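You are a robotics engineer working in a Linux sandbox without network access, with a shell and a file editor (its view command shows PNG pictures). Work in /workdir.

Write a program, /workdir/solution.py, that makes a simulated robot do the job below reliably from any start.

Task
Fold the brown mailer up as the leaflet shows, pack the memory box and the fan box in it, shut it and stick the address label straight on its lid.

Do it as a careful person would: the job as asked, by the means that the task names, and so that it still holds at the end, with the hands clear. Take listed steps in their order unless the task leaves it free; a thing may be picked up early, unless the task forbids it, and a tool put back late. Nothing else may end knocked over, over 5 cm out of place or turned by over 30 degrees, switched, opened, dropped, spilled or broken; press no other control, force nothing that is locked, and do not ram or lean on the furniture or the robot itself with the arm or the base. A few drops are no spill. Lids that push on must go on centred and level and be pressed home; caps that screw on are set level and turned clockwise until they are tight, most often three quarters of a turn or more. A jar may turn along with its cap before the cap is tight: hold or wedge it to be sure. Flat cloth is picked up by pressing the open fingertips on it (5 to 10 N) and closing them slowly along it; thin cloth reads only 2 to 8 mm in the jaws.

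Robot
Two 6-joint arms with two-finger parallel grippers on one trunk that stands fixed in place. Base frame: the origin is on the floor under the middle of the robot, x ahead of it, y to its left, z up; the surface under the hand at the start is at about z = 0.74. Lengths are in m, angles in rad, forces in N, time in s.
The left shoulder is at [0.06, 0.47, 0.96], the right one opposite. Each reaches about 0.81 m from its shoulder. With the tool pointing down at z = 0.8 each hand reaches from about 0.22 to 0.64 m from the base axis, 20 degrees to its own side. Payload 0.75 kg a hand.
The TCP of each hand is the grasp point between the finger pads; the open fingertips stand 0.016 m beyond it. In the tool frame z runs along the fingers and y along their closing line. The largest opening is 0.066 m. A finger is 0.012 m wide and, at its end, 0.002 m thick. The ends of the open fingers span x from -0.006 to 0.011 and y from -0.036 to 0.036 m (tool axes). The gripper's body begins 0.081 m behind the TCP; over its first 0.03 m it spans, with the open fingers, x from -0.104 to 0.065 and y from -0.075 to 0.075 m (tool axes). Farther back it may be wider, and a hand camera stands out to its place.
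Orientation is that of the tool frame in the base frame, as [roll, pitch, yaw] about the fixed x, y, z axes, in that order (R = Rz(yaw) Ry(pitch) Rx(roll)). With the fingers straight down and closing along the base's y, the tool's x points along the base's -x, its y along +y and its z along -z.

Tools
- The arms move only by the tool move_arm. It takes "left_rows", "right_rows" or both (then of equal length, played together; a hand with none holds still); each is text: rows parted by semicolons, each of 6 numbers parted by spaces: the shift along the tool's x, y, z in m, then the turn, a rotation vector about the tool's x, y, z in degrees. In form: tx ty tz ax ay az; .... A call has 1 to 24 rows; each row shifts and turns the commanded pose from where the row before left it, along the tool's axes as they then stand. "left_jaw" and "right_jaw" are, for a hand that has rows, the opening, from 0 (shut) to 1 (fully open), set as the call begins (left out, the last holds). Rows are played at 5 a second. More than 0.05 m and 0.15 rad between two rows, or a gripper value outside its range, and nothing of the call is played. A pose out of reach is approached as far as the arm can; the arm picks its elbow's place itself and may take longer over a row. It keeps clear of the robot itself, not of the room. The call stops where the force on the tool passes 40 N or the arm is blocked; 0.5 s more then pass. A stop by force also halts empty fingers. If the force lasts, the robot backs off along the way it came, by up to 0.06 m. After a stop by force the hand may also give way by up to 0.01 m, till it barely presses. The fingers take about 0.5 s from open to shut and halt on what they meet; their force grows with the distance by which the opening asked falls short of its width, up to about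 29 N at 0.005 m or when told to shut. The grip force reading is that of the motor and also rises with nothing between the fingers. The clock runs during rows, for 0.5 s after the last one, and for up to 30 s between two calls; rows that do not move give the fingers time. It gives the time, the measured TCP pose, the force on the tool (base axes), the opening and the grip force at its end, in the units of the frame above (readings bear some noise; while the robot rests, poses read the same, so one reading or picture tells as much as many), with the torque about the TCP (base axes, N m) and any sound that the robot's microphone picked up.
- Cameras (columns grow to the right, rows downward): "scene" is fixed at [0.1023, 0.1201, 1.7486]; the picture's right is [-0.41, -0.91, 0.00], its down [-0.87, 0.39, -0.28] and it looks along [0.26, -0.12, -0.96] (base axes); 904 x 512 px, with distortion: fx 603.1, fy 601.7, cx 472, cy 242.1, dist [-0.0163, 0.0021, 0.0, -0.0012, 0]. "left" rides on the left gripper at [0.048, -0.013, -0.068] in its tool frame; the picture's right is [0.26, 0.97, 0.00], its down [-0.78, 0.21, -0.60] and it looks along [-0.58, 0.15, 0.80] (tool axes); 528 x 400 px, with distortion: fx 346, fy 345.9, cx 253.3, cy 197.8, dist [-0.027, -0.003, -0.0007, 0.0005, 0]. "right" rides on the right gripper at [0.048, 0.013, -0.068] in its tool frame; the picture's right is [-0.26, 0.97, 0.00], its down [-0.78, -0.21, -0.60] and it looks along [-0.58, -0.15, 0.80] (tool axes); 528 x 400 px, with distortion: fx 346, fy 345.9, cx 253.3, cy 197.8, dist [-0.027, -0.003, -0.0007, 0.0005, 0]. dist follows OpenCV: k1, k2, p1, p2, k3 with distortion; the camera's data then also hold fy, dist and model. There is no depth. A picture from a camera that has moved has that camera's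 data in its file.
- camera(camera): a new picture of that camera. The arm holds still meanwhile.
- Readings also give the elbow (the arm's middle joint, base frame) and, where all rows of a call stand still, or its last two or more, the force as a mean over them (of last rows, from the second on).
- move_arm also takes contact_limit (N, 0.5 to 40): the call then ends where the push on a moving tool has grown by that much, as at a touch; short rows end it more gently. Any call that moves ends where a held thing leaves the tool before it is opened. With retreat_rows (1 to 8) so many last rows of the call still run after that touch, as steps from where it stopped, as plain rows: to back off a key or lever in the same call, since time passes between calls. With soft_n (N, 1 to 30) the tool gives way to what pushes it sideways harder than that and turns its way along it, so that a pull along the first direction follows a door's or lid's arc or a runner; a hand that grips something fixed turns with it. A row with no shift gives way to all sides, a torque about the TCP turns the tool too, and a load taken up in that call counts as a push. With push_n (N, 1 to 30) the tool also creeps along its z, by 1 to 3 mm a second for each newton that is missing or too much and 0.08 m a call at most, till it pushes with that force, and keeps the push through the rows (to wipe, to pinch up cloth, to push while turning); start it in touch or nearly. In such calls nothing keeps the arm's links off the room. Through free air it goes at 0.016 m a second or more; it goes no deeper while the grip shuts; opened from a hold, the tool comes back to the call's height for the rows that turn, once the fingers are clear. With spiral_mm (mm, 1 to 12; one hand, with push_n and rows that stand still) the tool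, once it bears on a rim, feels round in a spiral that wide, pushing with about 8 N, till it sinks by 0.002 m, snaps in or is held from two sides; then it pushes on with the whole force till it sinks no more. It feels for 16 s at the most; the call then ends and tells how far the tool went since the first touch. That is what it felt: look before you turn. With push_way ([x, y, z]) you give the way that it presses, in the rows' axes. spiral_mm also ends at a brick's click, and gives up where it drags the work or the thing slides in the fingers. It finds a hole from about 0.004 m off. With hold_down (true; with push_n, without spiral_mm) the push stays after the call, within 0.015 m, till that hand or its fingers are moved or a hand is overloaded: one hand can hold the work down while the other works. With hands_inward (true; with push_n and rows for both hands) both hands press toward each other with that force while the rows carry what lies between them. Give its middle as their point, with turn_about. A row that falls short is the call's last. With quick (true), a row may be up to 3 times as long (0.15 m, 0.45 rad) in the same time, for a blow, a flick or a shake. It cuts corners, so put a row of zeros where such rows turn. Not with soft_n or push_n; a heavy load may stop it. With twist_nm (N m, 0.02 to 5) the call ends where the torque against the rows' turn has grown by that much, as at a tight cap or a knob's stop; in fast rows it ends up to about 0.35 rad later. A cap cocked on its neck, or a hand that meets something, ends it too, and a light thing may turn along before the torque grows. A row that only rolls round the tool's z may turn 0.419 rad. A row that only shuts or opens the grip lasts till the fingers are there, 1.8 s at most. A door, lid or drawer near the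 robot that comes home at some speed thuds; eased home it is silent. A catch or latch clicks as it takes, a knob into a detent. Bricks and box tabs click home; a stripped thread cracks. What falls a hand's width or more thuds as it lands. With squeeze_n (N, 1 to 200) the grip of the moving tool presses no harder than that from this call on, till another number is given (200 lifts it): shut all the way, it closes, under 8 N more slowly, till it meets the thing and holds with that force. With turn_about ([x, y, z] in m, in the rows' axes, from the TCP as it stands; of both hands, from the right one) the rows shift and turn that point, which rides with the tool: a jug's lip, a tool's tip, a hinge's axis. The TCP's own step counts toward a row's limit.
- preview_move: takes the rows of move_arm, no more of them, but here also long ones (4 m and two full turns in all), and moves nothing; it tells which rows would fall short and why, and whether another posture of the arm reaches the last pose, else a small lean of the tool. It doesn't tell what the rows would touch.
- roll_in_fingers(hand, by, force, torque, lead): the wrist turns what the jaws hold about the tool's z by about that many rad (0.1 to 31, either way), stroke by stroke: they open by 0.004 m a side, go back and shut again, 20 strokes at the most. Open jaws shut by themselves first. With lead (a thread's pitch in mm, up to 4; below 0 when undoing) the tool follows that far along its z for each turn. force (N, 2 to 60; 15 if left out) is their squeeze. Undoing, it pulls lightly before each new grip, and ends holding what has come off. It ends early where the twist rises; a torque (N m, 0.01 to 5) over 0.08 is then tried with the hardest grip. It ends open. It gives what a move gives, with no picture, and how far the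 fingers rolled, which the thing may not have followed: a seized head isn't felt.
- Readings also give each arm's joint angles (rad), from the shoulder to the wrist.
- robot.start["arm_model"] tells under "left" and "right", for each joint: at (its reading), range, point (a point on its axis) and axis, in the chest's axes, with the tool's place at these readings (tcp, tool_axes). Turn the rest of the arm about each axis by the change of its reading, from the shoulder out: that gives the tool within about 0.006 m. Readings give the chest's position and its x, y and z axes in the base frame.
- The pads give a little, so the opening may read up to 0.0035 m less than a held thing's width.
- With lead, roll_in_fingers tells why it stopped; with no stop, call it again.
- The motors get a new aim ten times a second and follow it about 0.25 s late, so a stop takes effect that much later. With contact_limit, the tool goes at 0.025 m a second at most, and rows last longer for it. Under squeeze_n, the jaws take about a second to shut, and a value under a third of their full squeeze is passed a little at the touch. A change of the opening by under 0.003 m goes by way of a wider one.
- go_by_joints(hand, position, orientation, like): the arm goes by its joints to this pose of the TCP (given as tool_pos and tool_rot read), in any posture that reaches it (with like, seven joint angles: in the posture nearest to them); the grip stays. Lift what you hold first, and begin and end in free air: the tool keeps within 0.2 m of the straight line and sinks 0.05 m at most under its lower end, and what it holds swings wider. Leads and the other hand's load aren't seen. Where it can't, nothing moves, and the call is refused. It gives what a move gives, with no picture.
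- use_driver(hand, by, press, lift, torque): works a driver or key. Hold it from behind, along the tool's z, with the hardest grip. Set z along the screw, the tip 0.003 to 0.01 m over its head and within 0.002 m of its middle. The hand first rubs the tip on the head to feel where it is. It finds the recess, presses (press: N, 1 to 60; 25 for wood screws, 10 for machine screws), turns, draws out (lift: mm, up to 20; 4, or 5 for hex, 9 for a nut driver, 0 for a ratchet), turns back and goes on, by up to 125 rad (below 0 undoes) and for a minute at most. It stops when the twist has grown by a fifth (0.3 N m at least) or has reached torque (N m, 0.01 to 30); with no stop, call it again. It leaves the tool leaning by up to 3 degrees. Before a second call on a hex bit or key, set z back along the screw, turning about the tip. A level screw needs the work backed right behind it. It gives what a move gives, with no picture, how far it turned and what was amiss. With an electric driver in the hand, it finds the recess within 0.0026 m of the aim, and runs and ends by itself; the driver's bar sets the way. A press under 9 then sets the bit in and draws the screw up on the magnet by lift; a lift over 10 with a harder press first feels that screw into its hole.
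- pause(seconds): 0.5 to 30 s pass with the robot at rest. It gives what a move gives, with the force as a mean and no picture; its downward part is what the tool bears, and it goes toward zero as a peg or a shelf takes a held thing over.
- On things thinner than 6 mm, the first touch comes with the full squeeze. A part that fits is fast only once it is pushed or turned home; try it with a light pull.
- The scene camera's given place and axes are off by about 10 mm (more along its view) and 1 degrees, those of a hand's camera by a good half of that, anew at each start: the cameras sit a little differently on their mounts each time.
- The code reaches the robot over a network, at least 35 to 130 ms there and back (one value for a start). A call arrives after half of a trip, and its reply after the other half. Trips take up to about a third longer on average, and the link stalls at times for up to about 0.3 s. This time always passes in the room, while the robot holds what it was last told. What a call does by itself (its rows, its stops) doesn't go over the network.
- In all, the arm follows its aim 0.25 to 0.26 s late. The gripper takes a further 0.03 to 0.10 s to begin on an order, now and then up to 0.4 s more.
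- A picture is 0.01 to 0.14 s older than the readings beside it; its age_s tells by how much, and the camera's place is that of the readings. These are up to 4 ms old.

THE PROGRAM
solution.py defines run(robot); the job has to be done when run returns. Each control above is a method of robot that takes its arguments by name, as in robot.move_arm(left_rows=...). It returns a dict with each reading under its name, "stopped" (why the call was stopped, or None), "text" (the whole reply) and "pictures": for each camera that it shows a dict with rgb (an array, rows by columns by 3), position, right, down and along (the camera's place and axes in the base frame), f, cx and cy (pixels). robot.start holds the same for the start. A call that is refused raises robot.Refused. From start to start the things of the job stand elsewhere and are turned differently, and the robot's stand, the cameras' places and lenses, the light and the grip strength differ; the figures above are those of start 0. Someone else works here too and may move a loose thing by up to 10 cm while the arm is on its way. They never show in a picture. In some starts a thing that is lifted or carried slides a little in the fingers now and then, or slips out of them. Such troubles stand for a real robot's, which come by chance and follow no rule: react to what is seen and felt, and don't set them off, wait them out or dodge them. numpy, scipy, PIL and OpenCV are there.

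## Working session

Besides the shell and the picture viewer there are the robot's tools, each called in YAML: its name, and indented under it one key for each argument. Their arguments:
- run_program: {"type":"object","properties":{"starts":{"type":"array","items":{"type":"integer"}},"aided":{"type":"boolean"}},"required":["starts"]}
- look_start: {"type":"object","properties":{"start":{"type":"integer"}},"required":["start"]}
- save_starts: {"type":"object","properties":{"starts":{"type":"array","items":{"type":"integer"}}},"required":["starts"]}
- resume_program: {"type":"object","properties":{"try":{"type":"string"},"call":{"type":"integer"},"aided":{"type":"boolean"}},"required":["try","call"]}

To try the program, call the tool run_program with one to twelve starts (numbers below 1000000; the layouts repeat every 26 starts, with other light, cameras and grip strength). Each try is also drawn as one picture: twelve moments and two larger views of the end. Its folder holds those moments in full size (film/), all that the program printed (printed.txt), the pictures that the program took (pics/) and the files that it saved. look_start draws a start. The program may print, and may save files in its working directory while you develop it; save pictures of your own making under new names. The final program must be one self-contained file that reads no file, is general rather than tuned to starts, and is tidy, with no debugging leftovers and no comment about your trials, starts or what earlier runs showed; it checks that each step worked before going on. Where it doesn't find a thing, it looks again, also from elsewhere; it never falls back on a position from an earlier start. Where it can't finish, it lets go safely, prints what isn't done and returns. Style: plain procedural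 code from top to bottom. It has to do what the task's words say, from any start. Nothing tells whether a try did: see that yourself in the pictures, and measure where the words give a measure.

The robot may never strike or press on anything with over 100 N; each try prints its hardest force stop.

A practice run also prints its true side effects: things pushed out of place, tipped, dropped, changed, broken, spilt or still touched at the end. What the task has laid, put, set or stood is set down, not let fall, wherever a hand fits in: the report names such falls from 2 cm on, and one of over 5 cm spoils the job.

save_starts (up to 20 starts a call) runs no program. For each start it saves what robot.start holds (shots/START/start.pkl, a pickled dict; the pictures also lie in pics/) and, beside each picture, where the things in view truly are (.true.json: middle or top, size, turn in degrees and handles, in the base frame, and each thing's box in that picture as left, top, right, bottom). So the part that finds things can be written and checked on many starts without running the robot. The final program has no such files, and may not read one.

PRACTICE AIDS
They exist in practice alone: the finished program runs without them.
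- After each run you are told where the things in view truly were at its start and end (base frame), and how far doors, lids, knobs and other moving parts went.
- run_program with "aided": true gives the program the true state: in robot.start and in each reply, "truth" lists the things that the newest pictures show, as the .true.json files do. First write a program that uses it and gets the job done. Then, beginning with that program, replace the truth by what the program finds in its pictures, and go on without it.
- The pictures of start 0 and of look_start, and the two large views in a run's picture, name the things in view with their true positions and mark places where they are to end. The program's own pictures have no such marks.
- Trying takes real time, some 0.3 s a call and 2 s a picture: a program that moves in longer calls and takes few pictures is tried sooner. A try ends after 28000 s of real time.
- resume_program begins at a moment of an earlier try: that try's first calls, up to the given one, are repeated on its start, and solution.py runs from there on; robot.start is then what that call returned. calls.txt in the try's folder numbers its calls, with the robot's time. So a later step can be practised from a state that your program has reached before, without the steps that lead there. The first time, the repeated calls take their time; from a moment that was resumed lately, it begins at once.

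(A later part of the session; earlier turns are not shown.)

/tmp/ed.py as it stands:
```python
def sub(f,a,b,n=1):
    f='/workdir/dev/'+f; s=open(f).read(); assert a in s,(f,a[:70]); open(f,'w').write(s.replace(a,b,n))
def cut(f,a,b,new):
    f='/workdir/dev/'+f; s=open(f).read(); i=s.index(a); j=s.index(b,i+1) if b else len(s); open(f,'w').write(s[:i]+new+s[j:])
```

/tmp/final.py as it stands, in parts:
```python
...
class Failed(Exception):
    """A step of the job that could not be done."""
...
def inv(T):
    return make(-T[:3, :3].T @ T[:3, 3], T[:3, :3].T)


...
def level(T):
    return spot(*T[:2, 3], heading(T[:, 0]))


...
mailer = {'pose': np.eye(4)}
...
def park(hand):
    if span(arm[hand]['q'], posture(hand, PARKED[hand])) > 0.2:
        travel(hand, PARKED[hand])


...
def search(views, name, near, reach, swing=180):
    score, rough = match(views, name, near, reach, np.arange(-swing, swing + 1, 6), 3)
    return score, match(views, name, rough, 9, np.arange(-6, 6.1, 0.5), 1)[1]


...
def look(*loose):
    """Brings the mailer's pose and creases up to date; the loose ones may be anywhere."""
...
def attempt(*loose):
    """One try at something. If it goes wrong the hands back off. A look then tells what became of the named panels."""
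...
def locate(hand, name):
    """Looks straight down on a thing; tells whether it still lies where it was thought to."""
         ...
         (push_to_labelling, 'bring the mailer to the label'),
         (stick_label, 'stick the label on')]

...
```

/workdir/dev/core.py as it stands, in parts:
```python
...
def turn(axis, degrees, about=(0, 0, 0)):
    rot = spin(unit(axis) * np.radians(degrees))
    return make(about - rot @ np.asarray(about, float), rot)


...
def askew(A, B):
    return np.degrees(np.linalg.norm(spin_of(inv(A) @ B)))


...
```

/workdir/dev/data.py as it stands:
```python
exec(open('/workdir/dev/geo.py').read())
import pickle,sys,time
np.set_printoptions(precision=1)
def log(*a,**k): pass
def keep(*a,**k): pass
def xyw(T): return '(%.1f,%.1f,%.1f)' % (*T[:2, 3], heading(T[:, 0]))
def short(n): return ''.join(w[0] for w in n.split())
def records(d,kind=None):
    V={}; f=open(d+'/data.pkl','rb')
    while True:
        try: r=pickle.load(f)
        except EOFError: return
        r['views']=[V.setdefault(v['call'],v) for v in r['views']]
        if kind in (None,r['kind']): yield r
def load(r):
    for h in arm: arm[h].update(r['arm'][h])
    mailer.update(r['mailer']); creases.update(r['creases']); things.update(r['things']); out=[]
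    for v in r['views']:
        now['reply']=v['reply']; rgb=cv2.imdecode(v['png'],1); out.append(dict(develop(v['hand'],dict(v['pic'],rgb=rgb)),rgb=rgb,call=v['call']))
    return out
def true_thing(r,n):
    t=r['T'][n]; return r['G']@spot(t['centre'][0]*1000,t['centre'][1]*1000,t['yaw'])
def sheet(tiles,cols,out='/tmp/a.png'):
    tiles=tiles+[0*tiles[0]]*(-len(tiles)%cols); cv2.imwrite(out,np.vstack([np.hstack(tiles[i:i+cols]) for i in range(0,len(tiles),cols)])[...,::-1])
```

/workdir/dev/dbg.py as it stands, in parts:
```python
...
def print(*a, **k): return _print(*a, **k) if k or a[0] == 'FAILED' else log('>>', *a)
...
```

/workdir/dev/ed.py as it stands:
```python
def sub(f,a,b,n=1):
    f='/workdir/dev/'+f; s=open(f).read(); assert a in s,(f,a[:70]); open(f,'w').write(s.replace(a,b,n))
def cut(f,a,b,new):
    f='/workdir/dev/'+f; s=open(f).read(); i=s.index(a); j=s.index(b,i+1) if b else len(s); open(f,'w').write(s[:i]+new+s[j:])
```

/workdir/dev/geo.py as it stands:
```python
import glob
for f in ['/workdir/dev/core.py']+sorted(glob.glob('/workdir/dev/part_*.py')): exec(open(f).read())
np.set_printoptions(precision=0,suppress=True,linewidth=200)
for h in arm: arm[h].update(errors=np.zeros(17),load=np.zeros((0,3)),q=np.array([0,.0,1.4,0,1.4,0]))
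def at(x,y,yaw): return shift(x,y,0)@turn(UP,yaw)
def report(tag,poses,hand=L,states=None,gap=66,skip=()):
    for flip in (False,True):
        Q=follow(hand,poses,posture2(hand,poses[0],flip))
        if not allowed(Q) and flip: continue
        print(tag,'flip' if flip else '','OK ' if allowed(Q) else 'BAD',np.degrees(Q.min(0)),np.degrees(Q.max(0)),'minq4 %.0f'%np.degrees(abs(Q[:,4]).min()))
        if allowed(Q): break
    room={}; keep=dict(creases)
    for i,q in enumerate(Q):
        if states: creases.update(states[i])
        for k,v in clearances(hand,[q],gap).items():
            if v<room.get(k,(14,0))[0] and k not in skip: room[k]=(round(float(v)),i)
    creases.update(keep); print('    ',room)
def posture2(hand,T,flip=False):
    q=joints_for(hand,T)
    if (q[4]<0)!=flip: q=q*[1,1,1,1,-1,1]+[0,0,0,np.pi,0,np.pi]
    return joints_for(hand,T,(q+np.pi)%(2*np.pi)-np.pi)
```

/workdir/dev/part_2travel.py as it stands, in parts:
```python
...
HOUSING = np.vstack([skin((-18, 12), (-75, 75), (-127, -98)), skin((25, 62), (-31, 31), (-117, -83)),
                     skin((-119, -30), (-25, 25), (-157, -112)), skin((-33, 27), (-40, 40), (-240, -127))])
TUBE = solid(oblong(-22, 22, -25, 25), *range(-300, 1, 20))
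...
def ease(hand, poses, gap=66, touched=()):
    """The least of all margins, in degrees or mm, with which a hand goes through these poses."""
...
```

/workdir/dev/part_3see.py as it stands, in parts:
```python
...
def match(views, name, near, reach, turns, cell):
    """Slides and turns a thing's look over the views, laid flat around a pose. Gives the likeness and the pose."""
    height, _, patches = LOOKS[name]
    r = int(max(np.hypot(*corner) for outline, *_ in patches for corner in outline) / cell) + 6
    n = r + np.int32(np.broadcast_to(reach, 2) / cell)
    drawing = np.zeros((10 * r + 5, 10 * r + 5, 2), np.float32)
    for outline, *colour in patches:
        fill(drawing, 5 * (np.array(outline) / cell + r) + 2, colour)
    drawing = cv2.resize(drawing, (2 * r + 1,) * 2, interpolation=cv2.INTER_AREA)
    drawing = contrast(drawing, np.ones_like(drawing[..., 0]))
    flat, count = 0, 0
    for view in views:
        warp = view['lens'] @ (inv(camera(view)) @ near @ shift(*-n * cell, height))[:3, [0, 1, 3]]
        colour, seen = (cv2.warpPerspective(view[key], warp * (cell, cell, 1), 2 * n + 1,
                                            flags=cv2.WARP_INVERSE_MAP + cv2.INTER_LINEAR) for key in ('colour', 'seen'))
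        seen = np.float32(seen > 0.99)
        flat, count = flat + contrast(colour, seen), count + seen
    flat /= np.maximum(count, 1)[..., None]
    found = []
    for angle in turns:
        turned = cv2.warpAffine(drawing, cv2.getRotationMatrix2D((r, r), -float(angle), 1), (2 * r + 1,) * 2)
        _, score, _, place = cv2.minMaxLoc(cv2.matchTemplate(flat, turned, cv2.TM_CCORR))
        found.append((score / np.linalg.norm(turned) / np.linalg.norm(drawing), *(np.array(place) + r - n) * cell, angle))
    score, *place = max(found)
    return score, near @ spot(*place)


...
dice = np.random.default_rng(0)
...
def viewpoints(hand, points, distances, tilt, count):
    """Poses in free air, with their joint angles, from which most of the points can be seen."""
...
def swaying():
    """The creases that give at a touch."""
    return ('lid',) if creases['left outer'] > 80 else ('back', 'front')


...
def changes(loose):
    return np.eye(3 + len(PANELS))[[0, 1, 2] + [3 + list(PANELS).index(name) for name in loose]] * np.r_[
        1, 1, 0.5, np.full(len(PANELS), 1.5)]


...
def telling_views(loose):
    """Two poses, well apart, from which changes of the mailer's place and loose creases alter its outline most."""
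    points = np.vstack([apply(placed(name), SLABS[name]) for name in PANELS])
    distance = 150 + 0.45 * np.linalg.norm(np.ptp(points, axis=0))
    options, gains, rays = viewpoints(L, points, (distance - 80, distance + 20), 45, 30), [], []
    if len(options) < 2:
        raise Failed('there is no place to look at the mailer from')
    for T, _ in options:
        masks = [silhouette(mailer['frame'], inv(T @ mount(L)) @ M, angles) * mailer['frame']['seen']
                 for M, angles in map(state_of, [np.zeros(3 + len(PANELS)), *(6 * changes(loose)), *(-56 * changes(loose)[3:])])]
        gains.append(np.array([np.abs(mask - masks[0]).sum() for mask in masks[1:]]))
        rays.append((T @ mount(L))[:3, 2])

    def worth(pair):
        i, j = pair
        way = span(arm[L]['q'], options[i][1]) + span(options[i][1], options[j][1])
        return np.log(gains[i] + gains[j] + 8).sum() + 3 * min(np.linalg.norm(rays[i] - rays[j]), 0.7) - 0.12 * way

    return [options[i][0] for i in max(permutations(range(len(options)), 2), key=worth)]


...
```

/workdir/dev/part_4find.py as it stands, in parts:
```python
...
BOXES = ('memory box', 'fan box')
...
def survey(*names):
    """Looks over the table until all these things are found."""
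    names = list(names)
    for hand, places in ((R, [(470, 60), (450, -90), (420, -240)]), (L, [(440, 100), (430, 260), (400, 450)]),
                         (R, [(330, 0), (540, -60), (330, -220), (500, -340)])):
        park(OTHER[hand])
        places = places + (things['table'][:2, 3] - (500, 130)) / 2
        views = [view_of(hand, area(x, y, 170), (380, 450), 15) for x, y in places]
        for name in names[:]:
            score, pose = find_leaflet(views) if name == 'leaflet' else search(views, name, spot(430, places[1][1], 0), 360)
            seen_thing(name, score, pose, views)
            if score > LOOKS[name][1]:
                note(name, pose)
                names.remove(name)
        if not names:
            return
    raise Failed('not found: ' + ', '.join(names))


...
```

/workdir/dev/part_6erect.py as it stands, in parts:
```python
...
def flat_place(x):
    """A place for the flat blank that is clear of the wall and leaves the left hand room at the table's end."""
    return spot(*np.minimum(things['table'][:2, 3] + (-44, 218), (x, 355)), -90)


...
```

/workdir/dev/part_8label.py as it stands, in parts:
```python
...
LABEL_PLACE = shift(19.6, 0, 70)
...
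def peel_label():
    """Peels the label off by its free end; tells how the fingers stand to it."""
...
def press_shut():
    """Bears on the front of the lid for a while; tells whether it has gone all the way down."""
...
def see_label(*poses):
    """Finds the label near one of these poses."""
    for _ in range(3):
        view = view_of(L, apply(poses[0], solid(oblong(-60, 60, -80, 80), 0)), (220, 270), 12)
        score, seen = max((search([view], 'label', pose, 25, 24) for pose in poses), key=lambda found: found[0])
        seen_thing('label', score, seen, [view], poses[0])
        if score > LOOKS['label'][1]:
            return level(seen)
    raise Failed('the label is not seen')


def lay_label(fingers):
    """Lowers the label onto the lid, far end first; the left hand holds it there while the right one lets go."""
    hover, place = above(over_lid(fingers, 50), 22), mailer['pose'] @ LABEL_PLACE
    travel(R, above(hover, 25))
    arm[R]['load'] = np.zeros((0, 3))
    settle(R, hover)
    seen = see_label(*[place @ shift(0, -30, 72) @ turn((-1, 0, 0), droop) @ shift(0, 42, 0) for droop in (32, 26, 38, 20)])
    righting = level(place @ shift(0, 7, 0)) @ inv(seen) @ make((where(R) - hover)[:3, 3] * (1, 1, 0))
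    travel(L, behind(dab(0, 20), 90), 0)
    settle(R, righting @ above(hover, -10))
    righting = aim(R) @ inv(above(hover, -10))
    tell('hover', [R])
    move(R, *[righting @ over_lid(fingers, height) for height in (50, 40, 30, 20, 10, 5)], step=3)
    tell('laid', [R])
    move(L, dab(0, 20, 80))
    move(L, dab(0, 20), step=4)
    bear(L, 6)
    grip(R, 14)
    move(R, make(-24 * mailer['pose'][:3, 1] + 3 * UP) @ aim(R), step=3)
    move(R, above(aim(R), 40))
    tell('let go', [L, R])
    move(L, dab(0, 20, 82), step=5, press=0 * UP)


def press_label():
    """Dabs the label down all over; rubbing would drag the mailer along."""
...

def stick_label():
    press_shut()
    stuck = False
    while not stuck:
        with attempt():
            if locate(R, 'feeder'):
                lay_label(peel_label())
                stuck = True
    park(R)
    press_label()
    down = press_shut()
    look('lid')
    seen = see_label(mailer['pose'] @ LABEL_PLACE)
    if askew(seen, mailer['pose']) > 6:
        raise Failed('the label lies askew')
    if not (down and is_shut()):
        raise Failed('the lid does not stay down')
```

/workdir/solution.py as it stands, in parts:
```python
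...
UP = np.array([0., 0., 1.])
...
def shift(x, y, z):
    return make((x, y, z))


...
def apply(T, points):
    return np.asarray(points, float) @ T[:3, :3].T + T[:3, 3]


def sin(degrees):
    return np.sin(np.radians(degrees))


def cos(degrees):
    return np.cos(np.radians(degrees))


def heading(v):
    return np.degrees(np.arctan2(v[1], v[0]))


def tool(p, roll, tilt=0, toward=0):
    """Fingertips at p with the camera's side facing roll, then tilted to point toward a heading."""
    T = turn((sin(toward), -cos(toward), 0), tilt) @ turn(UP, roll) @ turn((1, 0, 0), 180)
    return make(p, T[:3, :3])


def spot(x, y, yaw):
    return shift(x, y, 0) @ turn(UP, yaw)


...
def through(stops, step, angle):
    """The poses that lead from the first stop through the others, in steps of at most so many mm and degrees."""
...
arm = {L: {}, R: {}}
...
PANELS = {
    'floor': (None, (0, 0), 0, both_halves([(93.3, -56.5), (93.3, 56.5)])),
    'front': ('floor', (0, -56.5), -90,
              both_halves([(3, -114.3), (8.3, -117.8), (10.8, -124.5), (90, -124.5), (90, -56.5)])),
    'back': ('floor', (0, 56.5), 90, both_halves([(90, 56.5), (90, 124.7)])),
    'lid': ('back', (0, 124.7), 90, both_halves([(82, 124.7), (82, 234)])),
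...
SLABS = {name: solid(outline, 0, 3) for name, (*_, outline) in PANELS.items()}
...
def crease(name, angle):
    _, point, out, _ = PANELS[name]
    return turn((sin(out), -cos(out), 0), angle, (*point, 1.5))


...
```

```bash
cd /workdir/dev; cat > /tmp/g.py <<'E'
import sys,glob,os; sys.path.insert(0,'/workdir/dev')
os.environ['OMP_NUM_THREADS']=os.environ['OPENBLAS_NUM_THREADS']='1'
from data import *
for d in sorted(glob.glob('/workdir/runs/07[146]_*')):
    rs=[r for r in records(d,'thing') if r['name']=='label']
    if len(rs)<2: continue
    r=rs[-1]; views=load(r); M=mailer['pose']
    res=[search(views,'label',M@turn((-1,0,0),g,(0,56,70))@LABEL_PLACE,25,24) for g in (0,10,20,30,45)]
    print(d[-12:],' '.join('%.2f'%s for s,_ in res), 'askew %.1f'%askew(res[0][1],M), 'z%.0f'%(r['T']['address label']['centre'][2]*1000))
E
python3 /tmp/g.py
```

```text
071_start133 0.83 0.63 0.46 0.47 0.36 askew 0.5 z809
071_start134 0.83 0.79 0.53 0.42 0.36 askew 0.5 z809
071_start135 0.79 0.57 0.46 0.38 0.35 askew 0.5 z809
071_start138 0.94 0.86 0.72 0.58 0.39 askew 0.5 z809
071_start139 0.86 0.62 0.45 0.38 0.45 askew 0.5 z810
071_start146 0.92 0.84 0.56 0.50 0.39 askew 0.5 z809
071_start147 0.82 0.70 0.55 0.46 0.41 askew 0.5 z809
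071_start150 0.82 0.74 0.62 0.37 0.43 askew 1.0 z809
071_start153 0.84 0.79 0.65 0.43 0.52 askew 0.5 z813
074_start156 0.81 0.71 0.51 0.34 0.42 askew 0.0 z809
074_start165 0.80 0.64 0.54 0.41 0.39 askew 1.5 z809
074_start166 0.78 0.53 0.38 0.38 0.47 askew 0.5 z809
074_start167 0.83 0.80 0.63 0.44 0.45 askew 0.5 z809
074_start168 0.90 0.70 0.58 0.55 0.37 askew 0.5 z809
074_start177 0.83 0.70 0.54 0.53 0.43 askew 1.0 z809
074_start178 0.85 0.77 0.59 0.51 0.38 askew 1.0 z809
074_start180 0.91 0.78 0.50 0.38 0.35 askew 0.5 z809
076_start158 0.92 0.71 0.59 0.47 0.50 askew 0.0 z809
076_start168 0.82 0.78 0.55 0.44 0.45 askew 1.0 z810
076_start179 0.91 0.82 0.51 0.46 0.38 askew 1.0 z809
076_start181 0.89 0.78 0.60 0.39 0.45 askew 0.5 z809
076_start183 0.84 0.76 0.57 0.39 0.43 askew 0.5 z809
076_start185 0.81 0.75 0.66 0.40 0.47 askew 0.5 z809
076_start186 0.78 0.75 0.61 0.49 0.37 askew 0.0 z809
076_start187 0.81 0.69 0.56 0.52 0.42 askew 0.5 z809
076_start188 0.90 0.62 0.46 0.40 0.49 askew 1.0 z809
076_start189 0.82 0.77 0.60 0.55 0.34 askew 1.0 z809
076_start190 0.92 0.82 0.61 0.40 0.44 askew 1.0 z809
076_start195 0.82 0.69 0.53 0.48 0.40 askew 0.5 z809
```

```bash
cd /workdir/dev; cat > _e.py <<'E'
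from ed import *
f='part_8label.py'
sub(f,"            return level(seen)\n","            return seen\n")
sub(f,"@ inv(seen) @","@ inv(level(seen)) @")
cut(f,"def stick_label():",None,'''def stick_label():
    press_shut()
    stuck = False
    while not stuck:
        with attempt():
            if locate(R, 'feeder'):
                lay_label(peel_label())
                stuck = True
    park(R)
    press_label()


def finish():
    """Presses the lid home once more. The label then shows whether the lid lies level."""
    for _ in range(3):
        down = press_shut()
        look()
        seen = see_label(*[mailer['pose'] @ turn((-1, 0, 0), gape, (0, 56, 70)) @ LABEL_PLACE for gape in (0, 15, 30)])
        if askew(level(seen), mailer['pose']) > 6:
            raise Failed('the label lies askew')
        if down and askew(seen, level(seen)) < 5:
            return
    raise Failed('the lid does not stay down')
''')
sub('part_9run.py',"(stick_label, 'stick the label on')]","(stick_label, 'stick the label on'),\n         (finish, 'make sure that the lid is down and the label straight')]")
E
python3 _e.py; cd ..; dev/b - ; dev/m "0 9 14" F; dev/final /tmp/final.py; awk 'length>125{print FILENAME": "FNR": "length}' /tmp/final.py; python3 -m pyflakes /tmp/final.py; grep -n "#" /tmp/final.py
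```

```text
05:52:01
9  923/ 21 {sets: lf340,0,30 lf441,399,-71 rm310,30,-90 lm441,399,-71 , drag: 42, r:take_box<bring_box: {feeder: 1}}
0  951/ 21 {sets: rf475,-45,90 rm310,30,90 lm441,399,-71 rf310,30,90 lf441,399,-71 , drag: 67}
14  929/ 16 {SWEPT fold_front: {leaflet: 5}, drag: 110, sets: rm310,30,90 lm441,399,-71 rf310,30,90 lf441,399,-71 }
undefined set() unused set() lines 2223 long 7
/tmp/final.py: 931: 129
/tmp/final.py: 1013: 128
/tmp/final.py: 1138: 131
/tmp/final.py: 1457: 126
/tmp/final.py: 1461: 128
/tmp/final.py: 1475: 132
/tmp/final.py: 1479: 127
28:# ---------------------------------------------------------------- geometry
127:# ---------------------------------------------------------------- the arms
394:# ---------------------------------------------------------------- the mailer
400:# Each panel: the panel it hangs on, a point of its crease, the way it leads out, its outline on the flat blank.
463:# ---------------------------------------------------------------- keeping clear
497:# Until they are found, the hands keep out of all the room where these can be; beyond the table's left end they stay high.
638:# ---------------------------------------------------------------- seeing
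675:# How things look from above: the height of their top, the likeness that counts as finding them,
676:# and patches with their warmth and whiteness over those of the table.
781:# ---------------------------------------------------------------- choosing where to look from
833:# ---------------------------------------------------------------- following the mailer
974:# ---------------------------------------------------------------- learning the arms' errors on the flat blank
1060:# ---------------------------------------------------------------- finding the other things
1129:# ---------------------------------------------------------------- carrying the boxes
1135:# Where a box is hard to get at, the jaws may stand a little turned or leaning; they bring it into line as they shut.
1233:# ---------------------------------------------------------------- holding and moving the mailer
1370:# ---------------------------------------------------------------- the front and back walls
1372:# For the flaps that are raised from flat: a point of the free edge, its distance from the crease, the hand's roll.
1596:# ---------------------------------------------------------------- the ears and the side walls
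1598:# For each ear: the point that is pushed, and the hand's tilt, heading and roll at each of
1599:# the SWING angles, such that only the fingertips touch the card.
1841:# ---------------------------------------------------------------- packing
1911:# ---------------------------------------------------------------- shutting the lid
2048:# ---------------------------------------------------------------- the label
2190:# ---------------------------------------------------------------- the job
python3.13: No module named pyflakes
```

```bash
cd /workdir; for n in 931 1013 1138 1457 1461 1475 1479; do sed -n "${n}p" /tmp/final.py; done; echo; awk 'length>120 && length<=125{print FNR": "$0}' /tmp/final.py
```

```text
                 for M, angles in map(state_of, [np.zeros(3 + len(PANELS)), *(6 * changes(loose)), *(-56 * changes(loose)[3:])])]
    options = viewpoints(hand, apply(mailer['pose'], np.vstack(list(SLABS.values()))), (330, 500 if hand == L else 680), 55, 90)
HOLDS = [tool((along, 0, 6), roll, tilt) for along in (0, 18, -18) for tilt in (0, 15, -15, 32, -32, 48, -48) for roll in (0, 180)]
    return stops[:1] + through([*stops, flat_place(410) @ upright], 60, 7) + [flat_place(410) @ crease('front', 58) @ upright]
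    """The margin with which the front wall can be caught, a tilt that clears the platform and a twist that spares the wrist."""
        margin = min(ease(L, poses, 66, [*PANELS, *BOXES, 'other arm']), leaflet if place is M else min(leaflet - 12, 4 * wall + 8))
    others = [spot(*flat_place(x)[:2, 3] + (0, y), heading(M[:, 0])) for x in (390, 410, 430, 450) for y in range(-60, 61, 30)]

483:     return np.vstack([apply(T, np.vstack([finger, finger * (1, -1, 1), HOUSING, arm[hand]['load']])), wrist + TUBE @ fore.T])
497: # Until they are found, the hands keep out of all the room where these can be; beyond the table's left end they stay high.
576:     """Waypoints that keep the wanted room; where there are none, less will do, and at last the hand may brush the card."""
710:                                             flags=cv2.WARP_INVERSE_MAP + cv2.INTER_LINEAR) for key in ('colour', 'seen'))
718:         found.append((score / np.linalg.norm(turned) / np.linalg.norm(drawing), *(np.array(place) + r - n) * cell, angle))
802:     eyes = target + np.c_[sin(lean) * cos(toward), sin(lean) * sin(toward), cos(lean)] * dice.uniform(*distances, (30000, 1))
898:     spread = np.r_[300, 300, 300, [8 if name in loose else 2 if name in (*swaying(), 'back') else 0.4 for name in PANELS]]
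1091:             score, pose = find_leaflet(views) if name == 'leaflet' else search(views, name, spot(430, places[1][1], 0), 360)
1136: SLANTS = [np.eye(4), turn(UP, 10), turn(UP, -10), *[shift(0, 0, 3) @ turn((1, 0, 0), lean, (0, 0, 10)) for lean in (7, -7)],
1388:     """Feels for the table beside a flap, then nudges its edge with the lower fingertip. Gives the blank's pose as felt."""
1652:     for wall, gap, first, last in (('back', 66, *by_wing), ('front', 0, *[tool((-60, v, 52), 180) for v in (-98, -61)])):
1703:     """One open finger pushes the side upright, then its inner wall over and down; close to the fold unless it is fresh."""
1729:     """For a side that has sprung open again: one finger pushes its outer wall while the other stays over the curled one."""
1738:     """The narrowed, leaning jaws form a notch that keeps the outer wall upright and bears on the inner corner of its top."""
2141:     seen = see_label(*[place @ shift(0, -30, 72) @ turn((-1, 0, 0), droop) @ shift(0, 42, 0) for droop in (32, 26, 38, 20)])
```

```bash
cd /workdir/dev; cat > _e.py <<'E'
from ed import *
f='part_2travel.py'
sub(f,"""    return np.vstack([apply(T, np.vstack([finger, finger * (1, -1, 1), HOUSING, arm[hand]['load']])), wrist + TUBE @ fore.T])
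""","""    gripper = np.vstack([finger, finger * (1, -1, 1), HOUSING, arm[hand]['load']])
    return np.vstack([apply(T, gripper), wrist + TUBE @ fore.T])
""")
sub(f,"# Until they are found, the hands keep out of all the room where these can be; beyond the table's left end they stay high.",
"# Until these are found, the hands keep out of all the room where they can be, and stay high beyond the table's end.")
sub(f,"Waypoints that keep the wanted room; where there are none, less will do, and at last the hand may brush the card.",
"Waypoints that keep the wanted room; failing that, less will do, and at last the hand may brush the card.")
f='part_3see.py'
sub(f,"""        colour, seen = (cv2.warpPerspective(view[key], warp * (cell, cell, 1), 2 * n + 1,
                                            flags=cv2.WARP_INVERSE_MAP + cv2.INTER_LINEAR) for key in ('colour', 'seen'))
""","""        colour, seen = (cv2.warpPerspective(view[key], warp * (cell, cell, 1), 2 * n + 1,
                                            flags=cv2.WARP_INVERSE_MAP + cv2.INTER_LINEAR)
                        for key in ('colour', 'seen'))
""")
sub(f,"""        found.append((score / np.linalg.norm(turned) / np.linalg.norm(drawing), *(np.array(place) + r - n) * cell, angle))
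""","""        likeness = score / np.linalg.norm(turned) / np.linalg.norm(drawing)
        found.append((likeness, *(np.array(place) + r - n) * cell, angle))
""")
sub(f,"""    eyes = target + np.c_[sin(lean) * cos(toward), sin(lean) * sin(toward), cos(lean)] * dice.uniform(*distances, (30000, 1))
""","""    ways = np.c_[sin(lean) * cos(toward), sin(lean) * sin(toward), cos(lean)]
    eyes = target + ways * dice.uniform(*distances, (30000, 1))
""")
sub(f,"""    spread = np.r_[300, 300, 300, [8 if name in loose else 2 if name in (*swaying(), 'back') else 0.4 for name in PANELS]]
""","""    leeway = [8 if name in loose else 2 if name in (*swaying(), 'back') else 0.4 for name in PANELS]
    spread = np.r_[300, 300, 300, leeway]
""")
sub(f,"""    for T, _ in options:
        masks =""","""    variants = [np.zeros(3 + len(PANELS)), *(6 * changes(loose)), *(-56 * changes(loose)[3:])]
    for T, _ in options:
        masks =""")
sub(f,"map(state_of, [np.zeros(3 + len(PANELS)), *(6 * changes(loose)), *(-56 * changes(loose)[3:])])]","map(state_of, variants)]")
f='part_4find.py'
sub(f,"""    options = viewpoints(hand, apply(mailer['pose'], np.vstack(list(SLABS.values()))), (330,""","""    corners = apply(mailer['pose'], np.vstack(list(SLABS.values())))
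    options = viewpoints(hand, corners, (330,""")
sub(f,"""        for name in names[:]:
""","""        middle = spot(430, places[1][1], 0)
        for name in names[:]:
""")
sub(f,"search(views, name, spot(430, places[1][1], 0), 360)","search(views, name, middle, 360)")
f='part_5boxes.py'
cut(f,"SLANTS = [","MIDDLE","""SLANTS = [np.eye(4), turn(UP, 10), turn(UP, -10),
          *[shift(0, 0, 3) @ turn((1, 0, 0), lean, (0, 0, 10)) for lean in (7, -7)], turn(UP, 20), turn(UP, -20)]
HOLDS = [tool((along, 0, 6), roll, tilt)
         for along in (0, 18, -18) for tilt in (0, 15, -15, 32, -32, 48, -48) for roll in (0, 180)]
""")
f='part_6erect.py'
sub(f,"""    return stops[:1] + through([*stops, flat_place(410) @ upright], 60, 7) + [flat_place(410) @ crease('front', 58) @ upright]
""","""    end = flat_place(410)
    return stops[:1] + through([*stops, end @ upright], 60, 7) + [end @ crease('front', 58) @ upright]
""")
sub(f,"The margin with which the front wall can be caught, a tilt that clears the platform and a twist that spares the wrist.",
"The margin for catching the front wall, a tilt that clears the platform and a twist that spares the wrist.")
sub(f,"""        margin = min(ease(L, poses, 66, [*PANELS, *BOXES, 'other arm']), leaflet if place is M else min(leaflet - 12, 4 * wall + 8))
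""","""        room = leaflet if place is M else min(leaflet - 12, 4 * wall + 8)
        margin = min(ease(L, poses, 66, [*PANELS, *BOXES, 'other arm']), room)
""")
sub(f,"heading(M[:, 0])) for x in (390, 410, 430, 450)","heading(M[:, 0]))\n              for x in (390, 410, 430, 450)")
sub(f,"Feels for the table beside a flap, then nudges its edge with the lower fingertip. Gives the blank's pose as felt.",
"Feels for the table beside a flap, then nudges its edge with a fingertip. Gives the blank's pose as felt.")
sub(f,"""    for wall, gap, first, last in (('back', 66, *by_wing), ('front', 0, *[tool((-60, v, 52), 180) for v in (-98, -61)])):
""","""    by_front = [tool((-60, v, 52), 180) for v in (-98, -61)]
    for wall, gap, first, last in (('back', 66, *by_wing), ('front', 0, *by_front)):
""")
sub(f,"One open finger pushes the side upright, then its inner wall over and down; close to the fold unless it is fresh.",
"One finger pushes the side upright, then its inner wall over and down; close to the fold unless it is fresh.")
sub(f,"For a side that has sprung open again: one finger pushes its outer wall while the other stays over the curled one.",
"For a side that has sprung open: one finger pushes its outer wall while the other stays over the curled one.")
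sub(f,"The narrowed, leaning jaws form a notch that keeps the outer wall upright and bears on the inner corner of its top.",
"The leaning jaws form a notch that keeps the outer wall upright and bears on the inner corner of its top.")
f='part_8label.py'
sub(f,"@ shift(0, 42, 0) for droop","@ shift(0, 42, 0)\n                       for droop")
E
python3 _e.py; cd ..; sed -i 's/len(l) > 125/len(l) > 120/' dev/final; dev/b - ; dev/m "0 9 14" F; dev/final; awk 'length>120{print FNR": "$0}' solution.py; grep -n "truth\|open(\|pickle\|log(\|tell(\|keep(" solution.py; cp solution.py final_a.py
```

```text
05:52:58
9  923/ 22 {sets: lf340,0,30 lf441,399,-71 rm310,30,-90 lm441,399,-71 , drag: 42, r:take_box<bring_box: {feeder: 1}}
0  951/ 22 {sets: rf475,-45,90 rm310,30,90 lm441,399,-71 rf310,30,90 lf441,399,-71 , drag: 67}
14  929/ 18 {SWEPT fold_front: {leaflet: 5}, drag: 110, sets: rm310,30,90 lm441,399,-71 rf310,30,90 lf441,399,-71 }
undefined set() unused set() lines 2237 long 0
658:    red, _, blue = cv2.split(np.log(cv2.GaussianBlur(rgb, (0, 0), 0.7) + 2))
944:        return np.log(gains[i] + gains[j] + 8).sum() + 3 * min(np.linalg.norm(rays[i] - rays[j]), 0.7) - 0.12 * way
```

run_program:
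  starts: [196,197,198,199,200,201,202,203,204,206,208,217]
  aided: false

```text
start 196: the program ran to its end; ended at 1588 s after 802 calls; force stops 0; side effects: none; picture: runs/077_start196/film.png
truly, at the start (base frame, m): brown mailer middle [0.364, 0.23, 0.741], turned -73.0 degrees; memory box middle [0.393, -0.115, 0.748], turned 10.0 degrees; brown mailer inside top [0.367, 0.231, 0.743], turned -73.0 degrees; fan box middle [0.329, -0.204, 0.751], turned 174.0 degrees; address label middle [0.404, -0.319, 0.815], turned -91.0 degrees; brown mailer right outer wall middle [0.401, 0.107, 0.741], turned to -0.0 degrees (shut 90.0, open 0.0); brown mailer front wall middle [0.277, 0.203, 0.741], turned to 0.0 degrees (shut 90.0, open 0.0); brown mailer back wall middle [0.45, 0.256, 0.741], turned to -0.0 degrees (shut 90.0, open 0.0); brown mailer right front ear middle [0.312, 0.094, 0.741], turned to -0.0 degrees (shut 90.0, open 0.0); brown mailer right back ear middle [0.482, 0.145, 0.741], turned to 0.0 degrees (shut 90.0, open 0.0); brown mailer right wall top middle [0.411, 0.072, 0.741], turned to 0.0 degrees (shut 90.0, open 0.0); brown mailer left outer wall middle [0.327, 0.352, 0.741], turned to -0.0 degrees (shut 90.0, open 0.0); brown mailer right inner wall middle [0.422, 0.037, 0.741], turned to 0.0 degrees (shut 90.0, open 0.0); brown mailer left front ear middle [0.245, 0.314, 0.741], turned to -0.0 degrees (shut 90.0, open 0.0); brown mailer left back ear middle [0.416, 0.365, 0.741], turned to 0.0 degrees (shut 90.0, open 0.0); brown mailer lid middle [0.535, 0.281, 0.741], turned to -0.0 degrees (shut 90.0, open 0.0)
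truly, at the end (base frame, m): brown mailer middle [0.388, 0.16, 0.741], turned -73.0 degrees; address label middle [0.398, 0.142, 0.809], turned -73.0 degrees; label feeder middle [0.43, -0.319, 0.777], turned -91.0 degrees; brown mailer left wall top middle [0.362, 0.246, 0.809], turned to 92.6 degrees (shut 90.0, open 0.0); brown mailer left outer wall middle [0.361, 0.249, 0.776], turned to 89.6 degrees (shut 90.0, open 0.0); brown mailer left inner wall middle [0.363, 0.242, 0.776], turned to 86.8 degrees (shut 90.0, open 0.0); brown mailer left lid wing middle [0.366, 0.236, 0.782], turned to 95.0 degrees (shut 90.0, open 0.0); mailer leaflet middle [0.612, -0.185, 0.873], turned -90.0 degrees; brown mailer lid middle [0.388, 0.16, 0.807], turned to 91.3 degrees (shut 90.0, open 0.0); brown mailer back wall middle [0.441, 0.176, 0.776], turned to 91.1 degrees (shut 90.0, open 0.0); brown mailer tuck flap middle [0.336, 0.144, 0.774], turned to 88.2 degrees (shut 90.0, open 0.0); brown mailer front wall middle [0.331, 0.142, 0.775], turned to 85.3 degrees (shut 90.0, open 0.0)
truly, parts that move: brown mailer right outer wall turns from 90 (shut) to 0 (open) degrees: -0 at the start, -5 to 90.4 on the way, 89.6 at the end; brown mailer front wall turns from 90 (shut) to 0 (open) degrees: 0 at the start, 0 to 145.9 on the way, 85.3 at the end; brown mailer back wall turns from 90 (shut) to 0 (open) degrees: -0 at the start, -0.1 to 151.6 on the way, 91.1 at the end; brown mailer right front ear turns from 90 (shut) to 0 (open) degrees: -0 at the start, -21.4 to 152.2 on the way, 89.5 at the end; brown mailer right back ear turns from 90 (shut) to 0 (open) degrees: 0 at the start, -41.6 to 143 on the way, 89.5 at the end; brown mailer right wall top turns from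 90 (shut) to 0 (open) degrees: 0 at the start, -0.7 to 96.4 on the way, 94.5 at the end; brown mailer left outer wall turns from 90 (shut) to 0 (open) degrees: -0 at the start, -0.5 to 90.4 on the way, 89.6 at the end; brown mailer right inner wall turns from 90 (shut) to 0 (open) degrees: 0 at the start, 0 to 111.6 on the way, 84.8 at the end

start 197: the program ran to its end; ended at 1545 s after 742 calls; force stops 0; side effects: none; picture: runs/077_start197/film.png
truly, at the start (base frame, m): brown mailer middle [0.359, 0.376, 0.741], turned -85.0 degrees; memory box middle [0.349, 0.031, 0.748], turned 137.0 degrees; brown mailer inside top [0.363, 0.376, 0.743], turned -85.0 degrees; fan box middle [0.313, -0.13, 0.751], turned -176.0 degrees; address label middle [0.345, -0.279, 0.815], turned -94.0 degrees; brown mailer right inner wall middle [0.376, 0.175, 0.741], turned to 0.0 degrees (shut 90.0, open 0.0); mailer leaflet middle [0.57, -0.139, 0.873], turned -97.0 degrees; brown mailer right wall top middle [0.373, 0.212, 0.741], turned to 0.0 degrees (shut 90.0, open 0.0); brown mailer back wall middle [0.449, 0.383, 0.741], turned to -0.0 degrees (shut 90.0, open 0.0); brown mailer lid middle [0.538, 0.391, 0.741], turned to -0.0 degrees (shut 90.0, open 0.0); brown mailer right outer wall middle [0.37, 0.249, 0.741], turned to -0.0 degrees (shut 90.0, open 0.0); brown mailer left back ear middle [0.438, 0.498, 0.741], turned to 0.0 degrees (shut 90.0, open 0.0); brown mailer right front ear middle [0.28, 0.254, 0.741], turned to -0.0 degrees (shut 90.0, open 0.0); brown mailer left lid wing middle [0.529, 0.498, 0.741], turned to 0.0 degrees (shut 90.0, open 0.0); brown mailer right back ear middle [0.458, 0.269, 0.741], turned to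 0.0 degrees (shut 90.0, open 0.0); brown mailer left outer wall middle [0.348, 0.503, 0.741], turned to -0.0 degrees (shut 90.0, open 0.0)
truly, at the end (base frame, m): brown mailer middle [0.461, 0.279, 0.741], turned 84.0 degrees; address label middle [0.345, -0.279, 0.815], turned -94.0 degrees; label feeder middle [0.371, -0.28, 0.777], turned -94.0 degrees; brown mailer right lid wing middle [0.46, 0.36, 0.848], turned to 93.7 degrees (shut 90.0, open 0.0); brown mailer right wall top middle [0.47, 0.369, 0.809], turned to 94.8 degrees (shut 90.0, open 0.0); brown mailer lid middle [0.43, 0.282, 0.859], turned to 24.1 degrees (shut 90.0, open 0.0); brown mailer tuck flap middle [0.479, 0.277, 0.894], turned to 93.5 degrees (shut 90.0, open 0.0); brown mailer right outer wall middle [0.47, 0.372, 0.776], turned to 89.6 degrees (shut 90.0, open 0.0); brown mailer back wall middle [0.406, 0.285, 0.776], turned to 91.1 degrees (shut 90.0, open 0.0); brown mailer left lid wing middle [0.444, 0.199, 0.848], turned to 92.1 degrees (shut 90.0, open 0.0); mailer leaflet middle [0.57, -0.139, 0.873], turned -97.0 degrees; brown mailer front wall middle [0.52, 0.273, 0.775], turned to 85.2 degrees (shut 90.0, open 0.0); brown mailer left wall top middle [0.452, 0.189, 0.809], turned to 92.5 degrees (shut 90.0, open 0.0); brown mailer left outer wall middle [0.452, 0.186, 0.776], turned to 89.6 degrees (shut 90.0, open 0.0)
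truly, parts that move: brown mailer right inner wall turns from 90 (shut) to 0 (open) degrees: 0 at the start, 0 to 109.6 on the way, 84.6 at the end; brown mailer right wall top turns from 90 (shut) to 0 (open) degrees: 0 at the start, -0.4 to 98.2 on the way, 94.8 at the end; brown mailer back wall turns from 90 (shut) to 0 (open) degrees: -0 at the start, -0.1 to 150.5 on the way, 91.1 at the end; brown mailer lid turns from 90 (shut) to 0 (open) degrees: -0 at the start, -3.3 to 51.4 on the way, 24.1 at the end; brown mailer right outer wall turns from 90 (shut) to 0 (open) degrees: -0 at the start, -0.8 to 90.4 on the way, 89.6 at the end; brown mailer left back ear turns from 90 (shut) to 0 (open) degrees: 0 at the start, -37.3 to 143.8 on the way, 89.5 at the end; brown mailer right front ear turns from 90 (shut) to 0 (open) degrees: -0 at the start, -20.1 to 151.9 on the way, 89.5 at the end; brown mailer left lid wing turns from 90 (shut) to 0 (open) degrees: 0 at the start, -0.9 to 161.3 on the way, 92.1 at the end
Stopped: the mailer is not seen. Not done: shut the lid; bring the mailer to the label; stick the label on; make sure that the lid is down and the label straight.

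start 198: the program ran to its end; ended at 1588 s after 829 calls; force stops 0; side effects: none; picture: runs/077_start198/film.png
truly, at the start (base frame, m): brown mailer middle [0.454, 0.312, 0.741], turned -78.0 degrees; memory box middle [0.524, -0.037, 0.748], turned 112.0 degrees; brown mailer inside top [0.458, 0.313, 0.743], turned -78.0 degrees; fan box middle [0.369, 0.006, 0.751], turned 124.0 degrees; address label middle [0.476, -0.197, 0.815], turned -104.0 degrees; brown mailer front wall middle [0.366, 0.292, 0.741], turned to 0.0 degrees (shut 90.0, open 0.0); brown mailer left front ear middle [0.343, 0.405, 0.741], turned to -0.0 degrees (shut 90.0, open 0.0); label feeder middle [0.501, -0.204, 0.777], turned -104.0 degrees; brown mailer left outer wall middle [0.427, 0.436, 0.741], turned to -0.0 degrees (shut 90.0, open 0.0); brown mailer back wall middle [0.543, 0.331, 0.741], turned to -0.0 degrees (shut 90.0, open 0.0); brown mailer left wall top middle [0.419, 0.473, 0.741], turned to 0.0 degrees (shut 90.0, open 0.0); brown mailer right front ear middle [0.392, 0.18, 0.741], turned to -0.0 degrees (shut 90.0, open 0.0); brown mailer left back ear middle [0.517, 0.443, 0.741], turned to 0.0 degrees (shut 90.0, open 0.0); brown mailer right outer wall middle [0.482, 0.187, 0.741], turned to -0.0 degrees (shut 90.0, open 0.0); brown mailer right inner wall middle [0.498, 0.115, 0.741], turned to 0.0 degrees (shut 90.0, open 0.0); brown mailer left inner wall middle [0.411, 0.509, 0.741], turned to 0.0 degrees (shut 90.0, open 0.0)
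truly, at the end (base frame, m): address label middle [0.396, 0.148, 0.809], turned -71.0 degrees; brown mailer left wall top middle [0.359, 0.255, 0.809], turned to 92.0 degrees (shut 90.0, open 0.0); label feeder middle [0.501, -0.204, 0.777], turned -104.0 degrees; brown mailer left outer wall middle [0.358, 0.258, 0.776], turned to 89.6 degrees (shut 90.0, open 0.0); brown mailer left inner wall middle [0.36, 0.251, 0.776], turned to 87.4 degrees (shut 90.0, open 0.0); brown mailer left front ear middle [0.326, 0.244, 0.776], turned to 89.5 degrees (shut 90.0, open 0.0); brown mailer lid middle [0.386, 0.169, 0.807], turned to 91.3 degrees (shut 90.0, open 0.0); brown mailer back wall middle [0.439, 0.185, 0.776], turned to 91.1 degrees (shut 90.0, open 0.0); brown mailer tuck flap middle [0.334, 0.152, 0.774], turned to 88.2 degrees (shut 90.0, open 0.0); brown mailer front wall middle [0.329, 0.151, 0.775], turned to 85.2 degrees (shut 90.0, open 0.0)
truly, parts that move: brown mailer front wall turns from 90 (shut) to 0 (open) degrees: 0 at the start, 0 to 145 on the way, 85.2 at the end; brown mailer left front ear turns from 90 (shut) to 0 (open) degrees: -0 at the start, -19.1 to 140.3 on the way, 89.5 at the end; brown mailer left outer wall turns from 90 (shut) to 0 (open) degrees: -0 at the start, -0.7 to 90.4 on the way, 89.6 at the end; brown mailer back wall turns from 90 (shut) to 0 (open) degrees: -0 at the start, -0.1 to 151.3 on the way, 91.1 at the end; brown mailer left wall top turns from 90 (shut) to 0 (open) degrees: 0 at the start, -0.9 to 96 on the way, 92 at the end; brown mailer right front ear turns from 90 (shut) to 0 (open) degrees: -0 at the start, -19.1 to 150.5 on the way, 89.5 at the end; brown mailer left back ear turns from 90 (shut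) to 0 (open) degrees: 0 at the start, -40.8 to 147.9 on the way, 89.5 at the end; brown mailer right outer wall turns from 90 (shut) to 0 (open) degrees: -0 at the start, -5.3 to 90.4 on the way, 89.6 at the end

start 199: the program ran to its end; ended at 1585 s after 789 calls; force stops 0; side effects: none; picture: runs/077_start199/film.png
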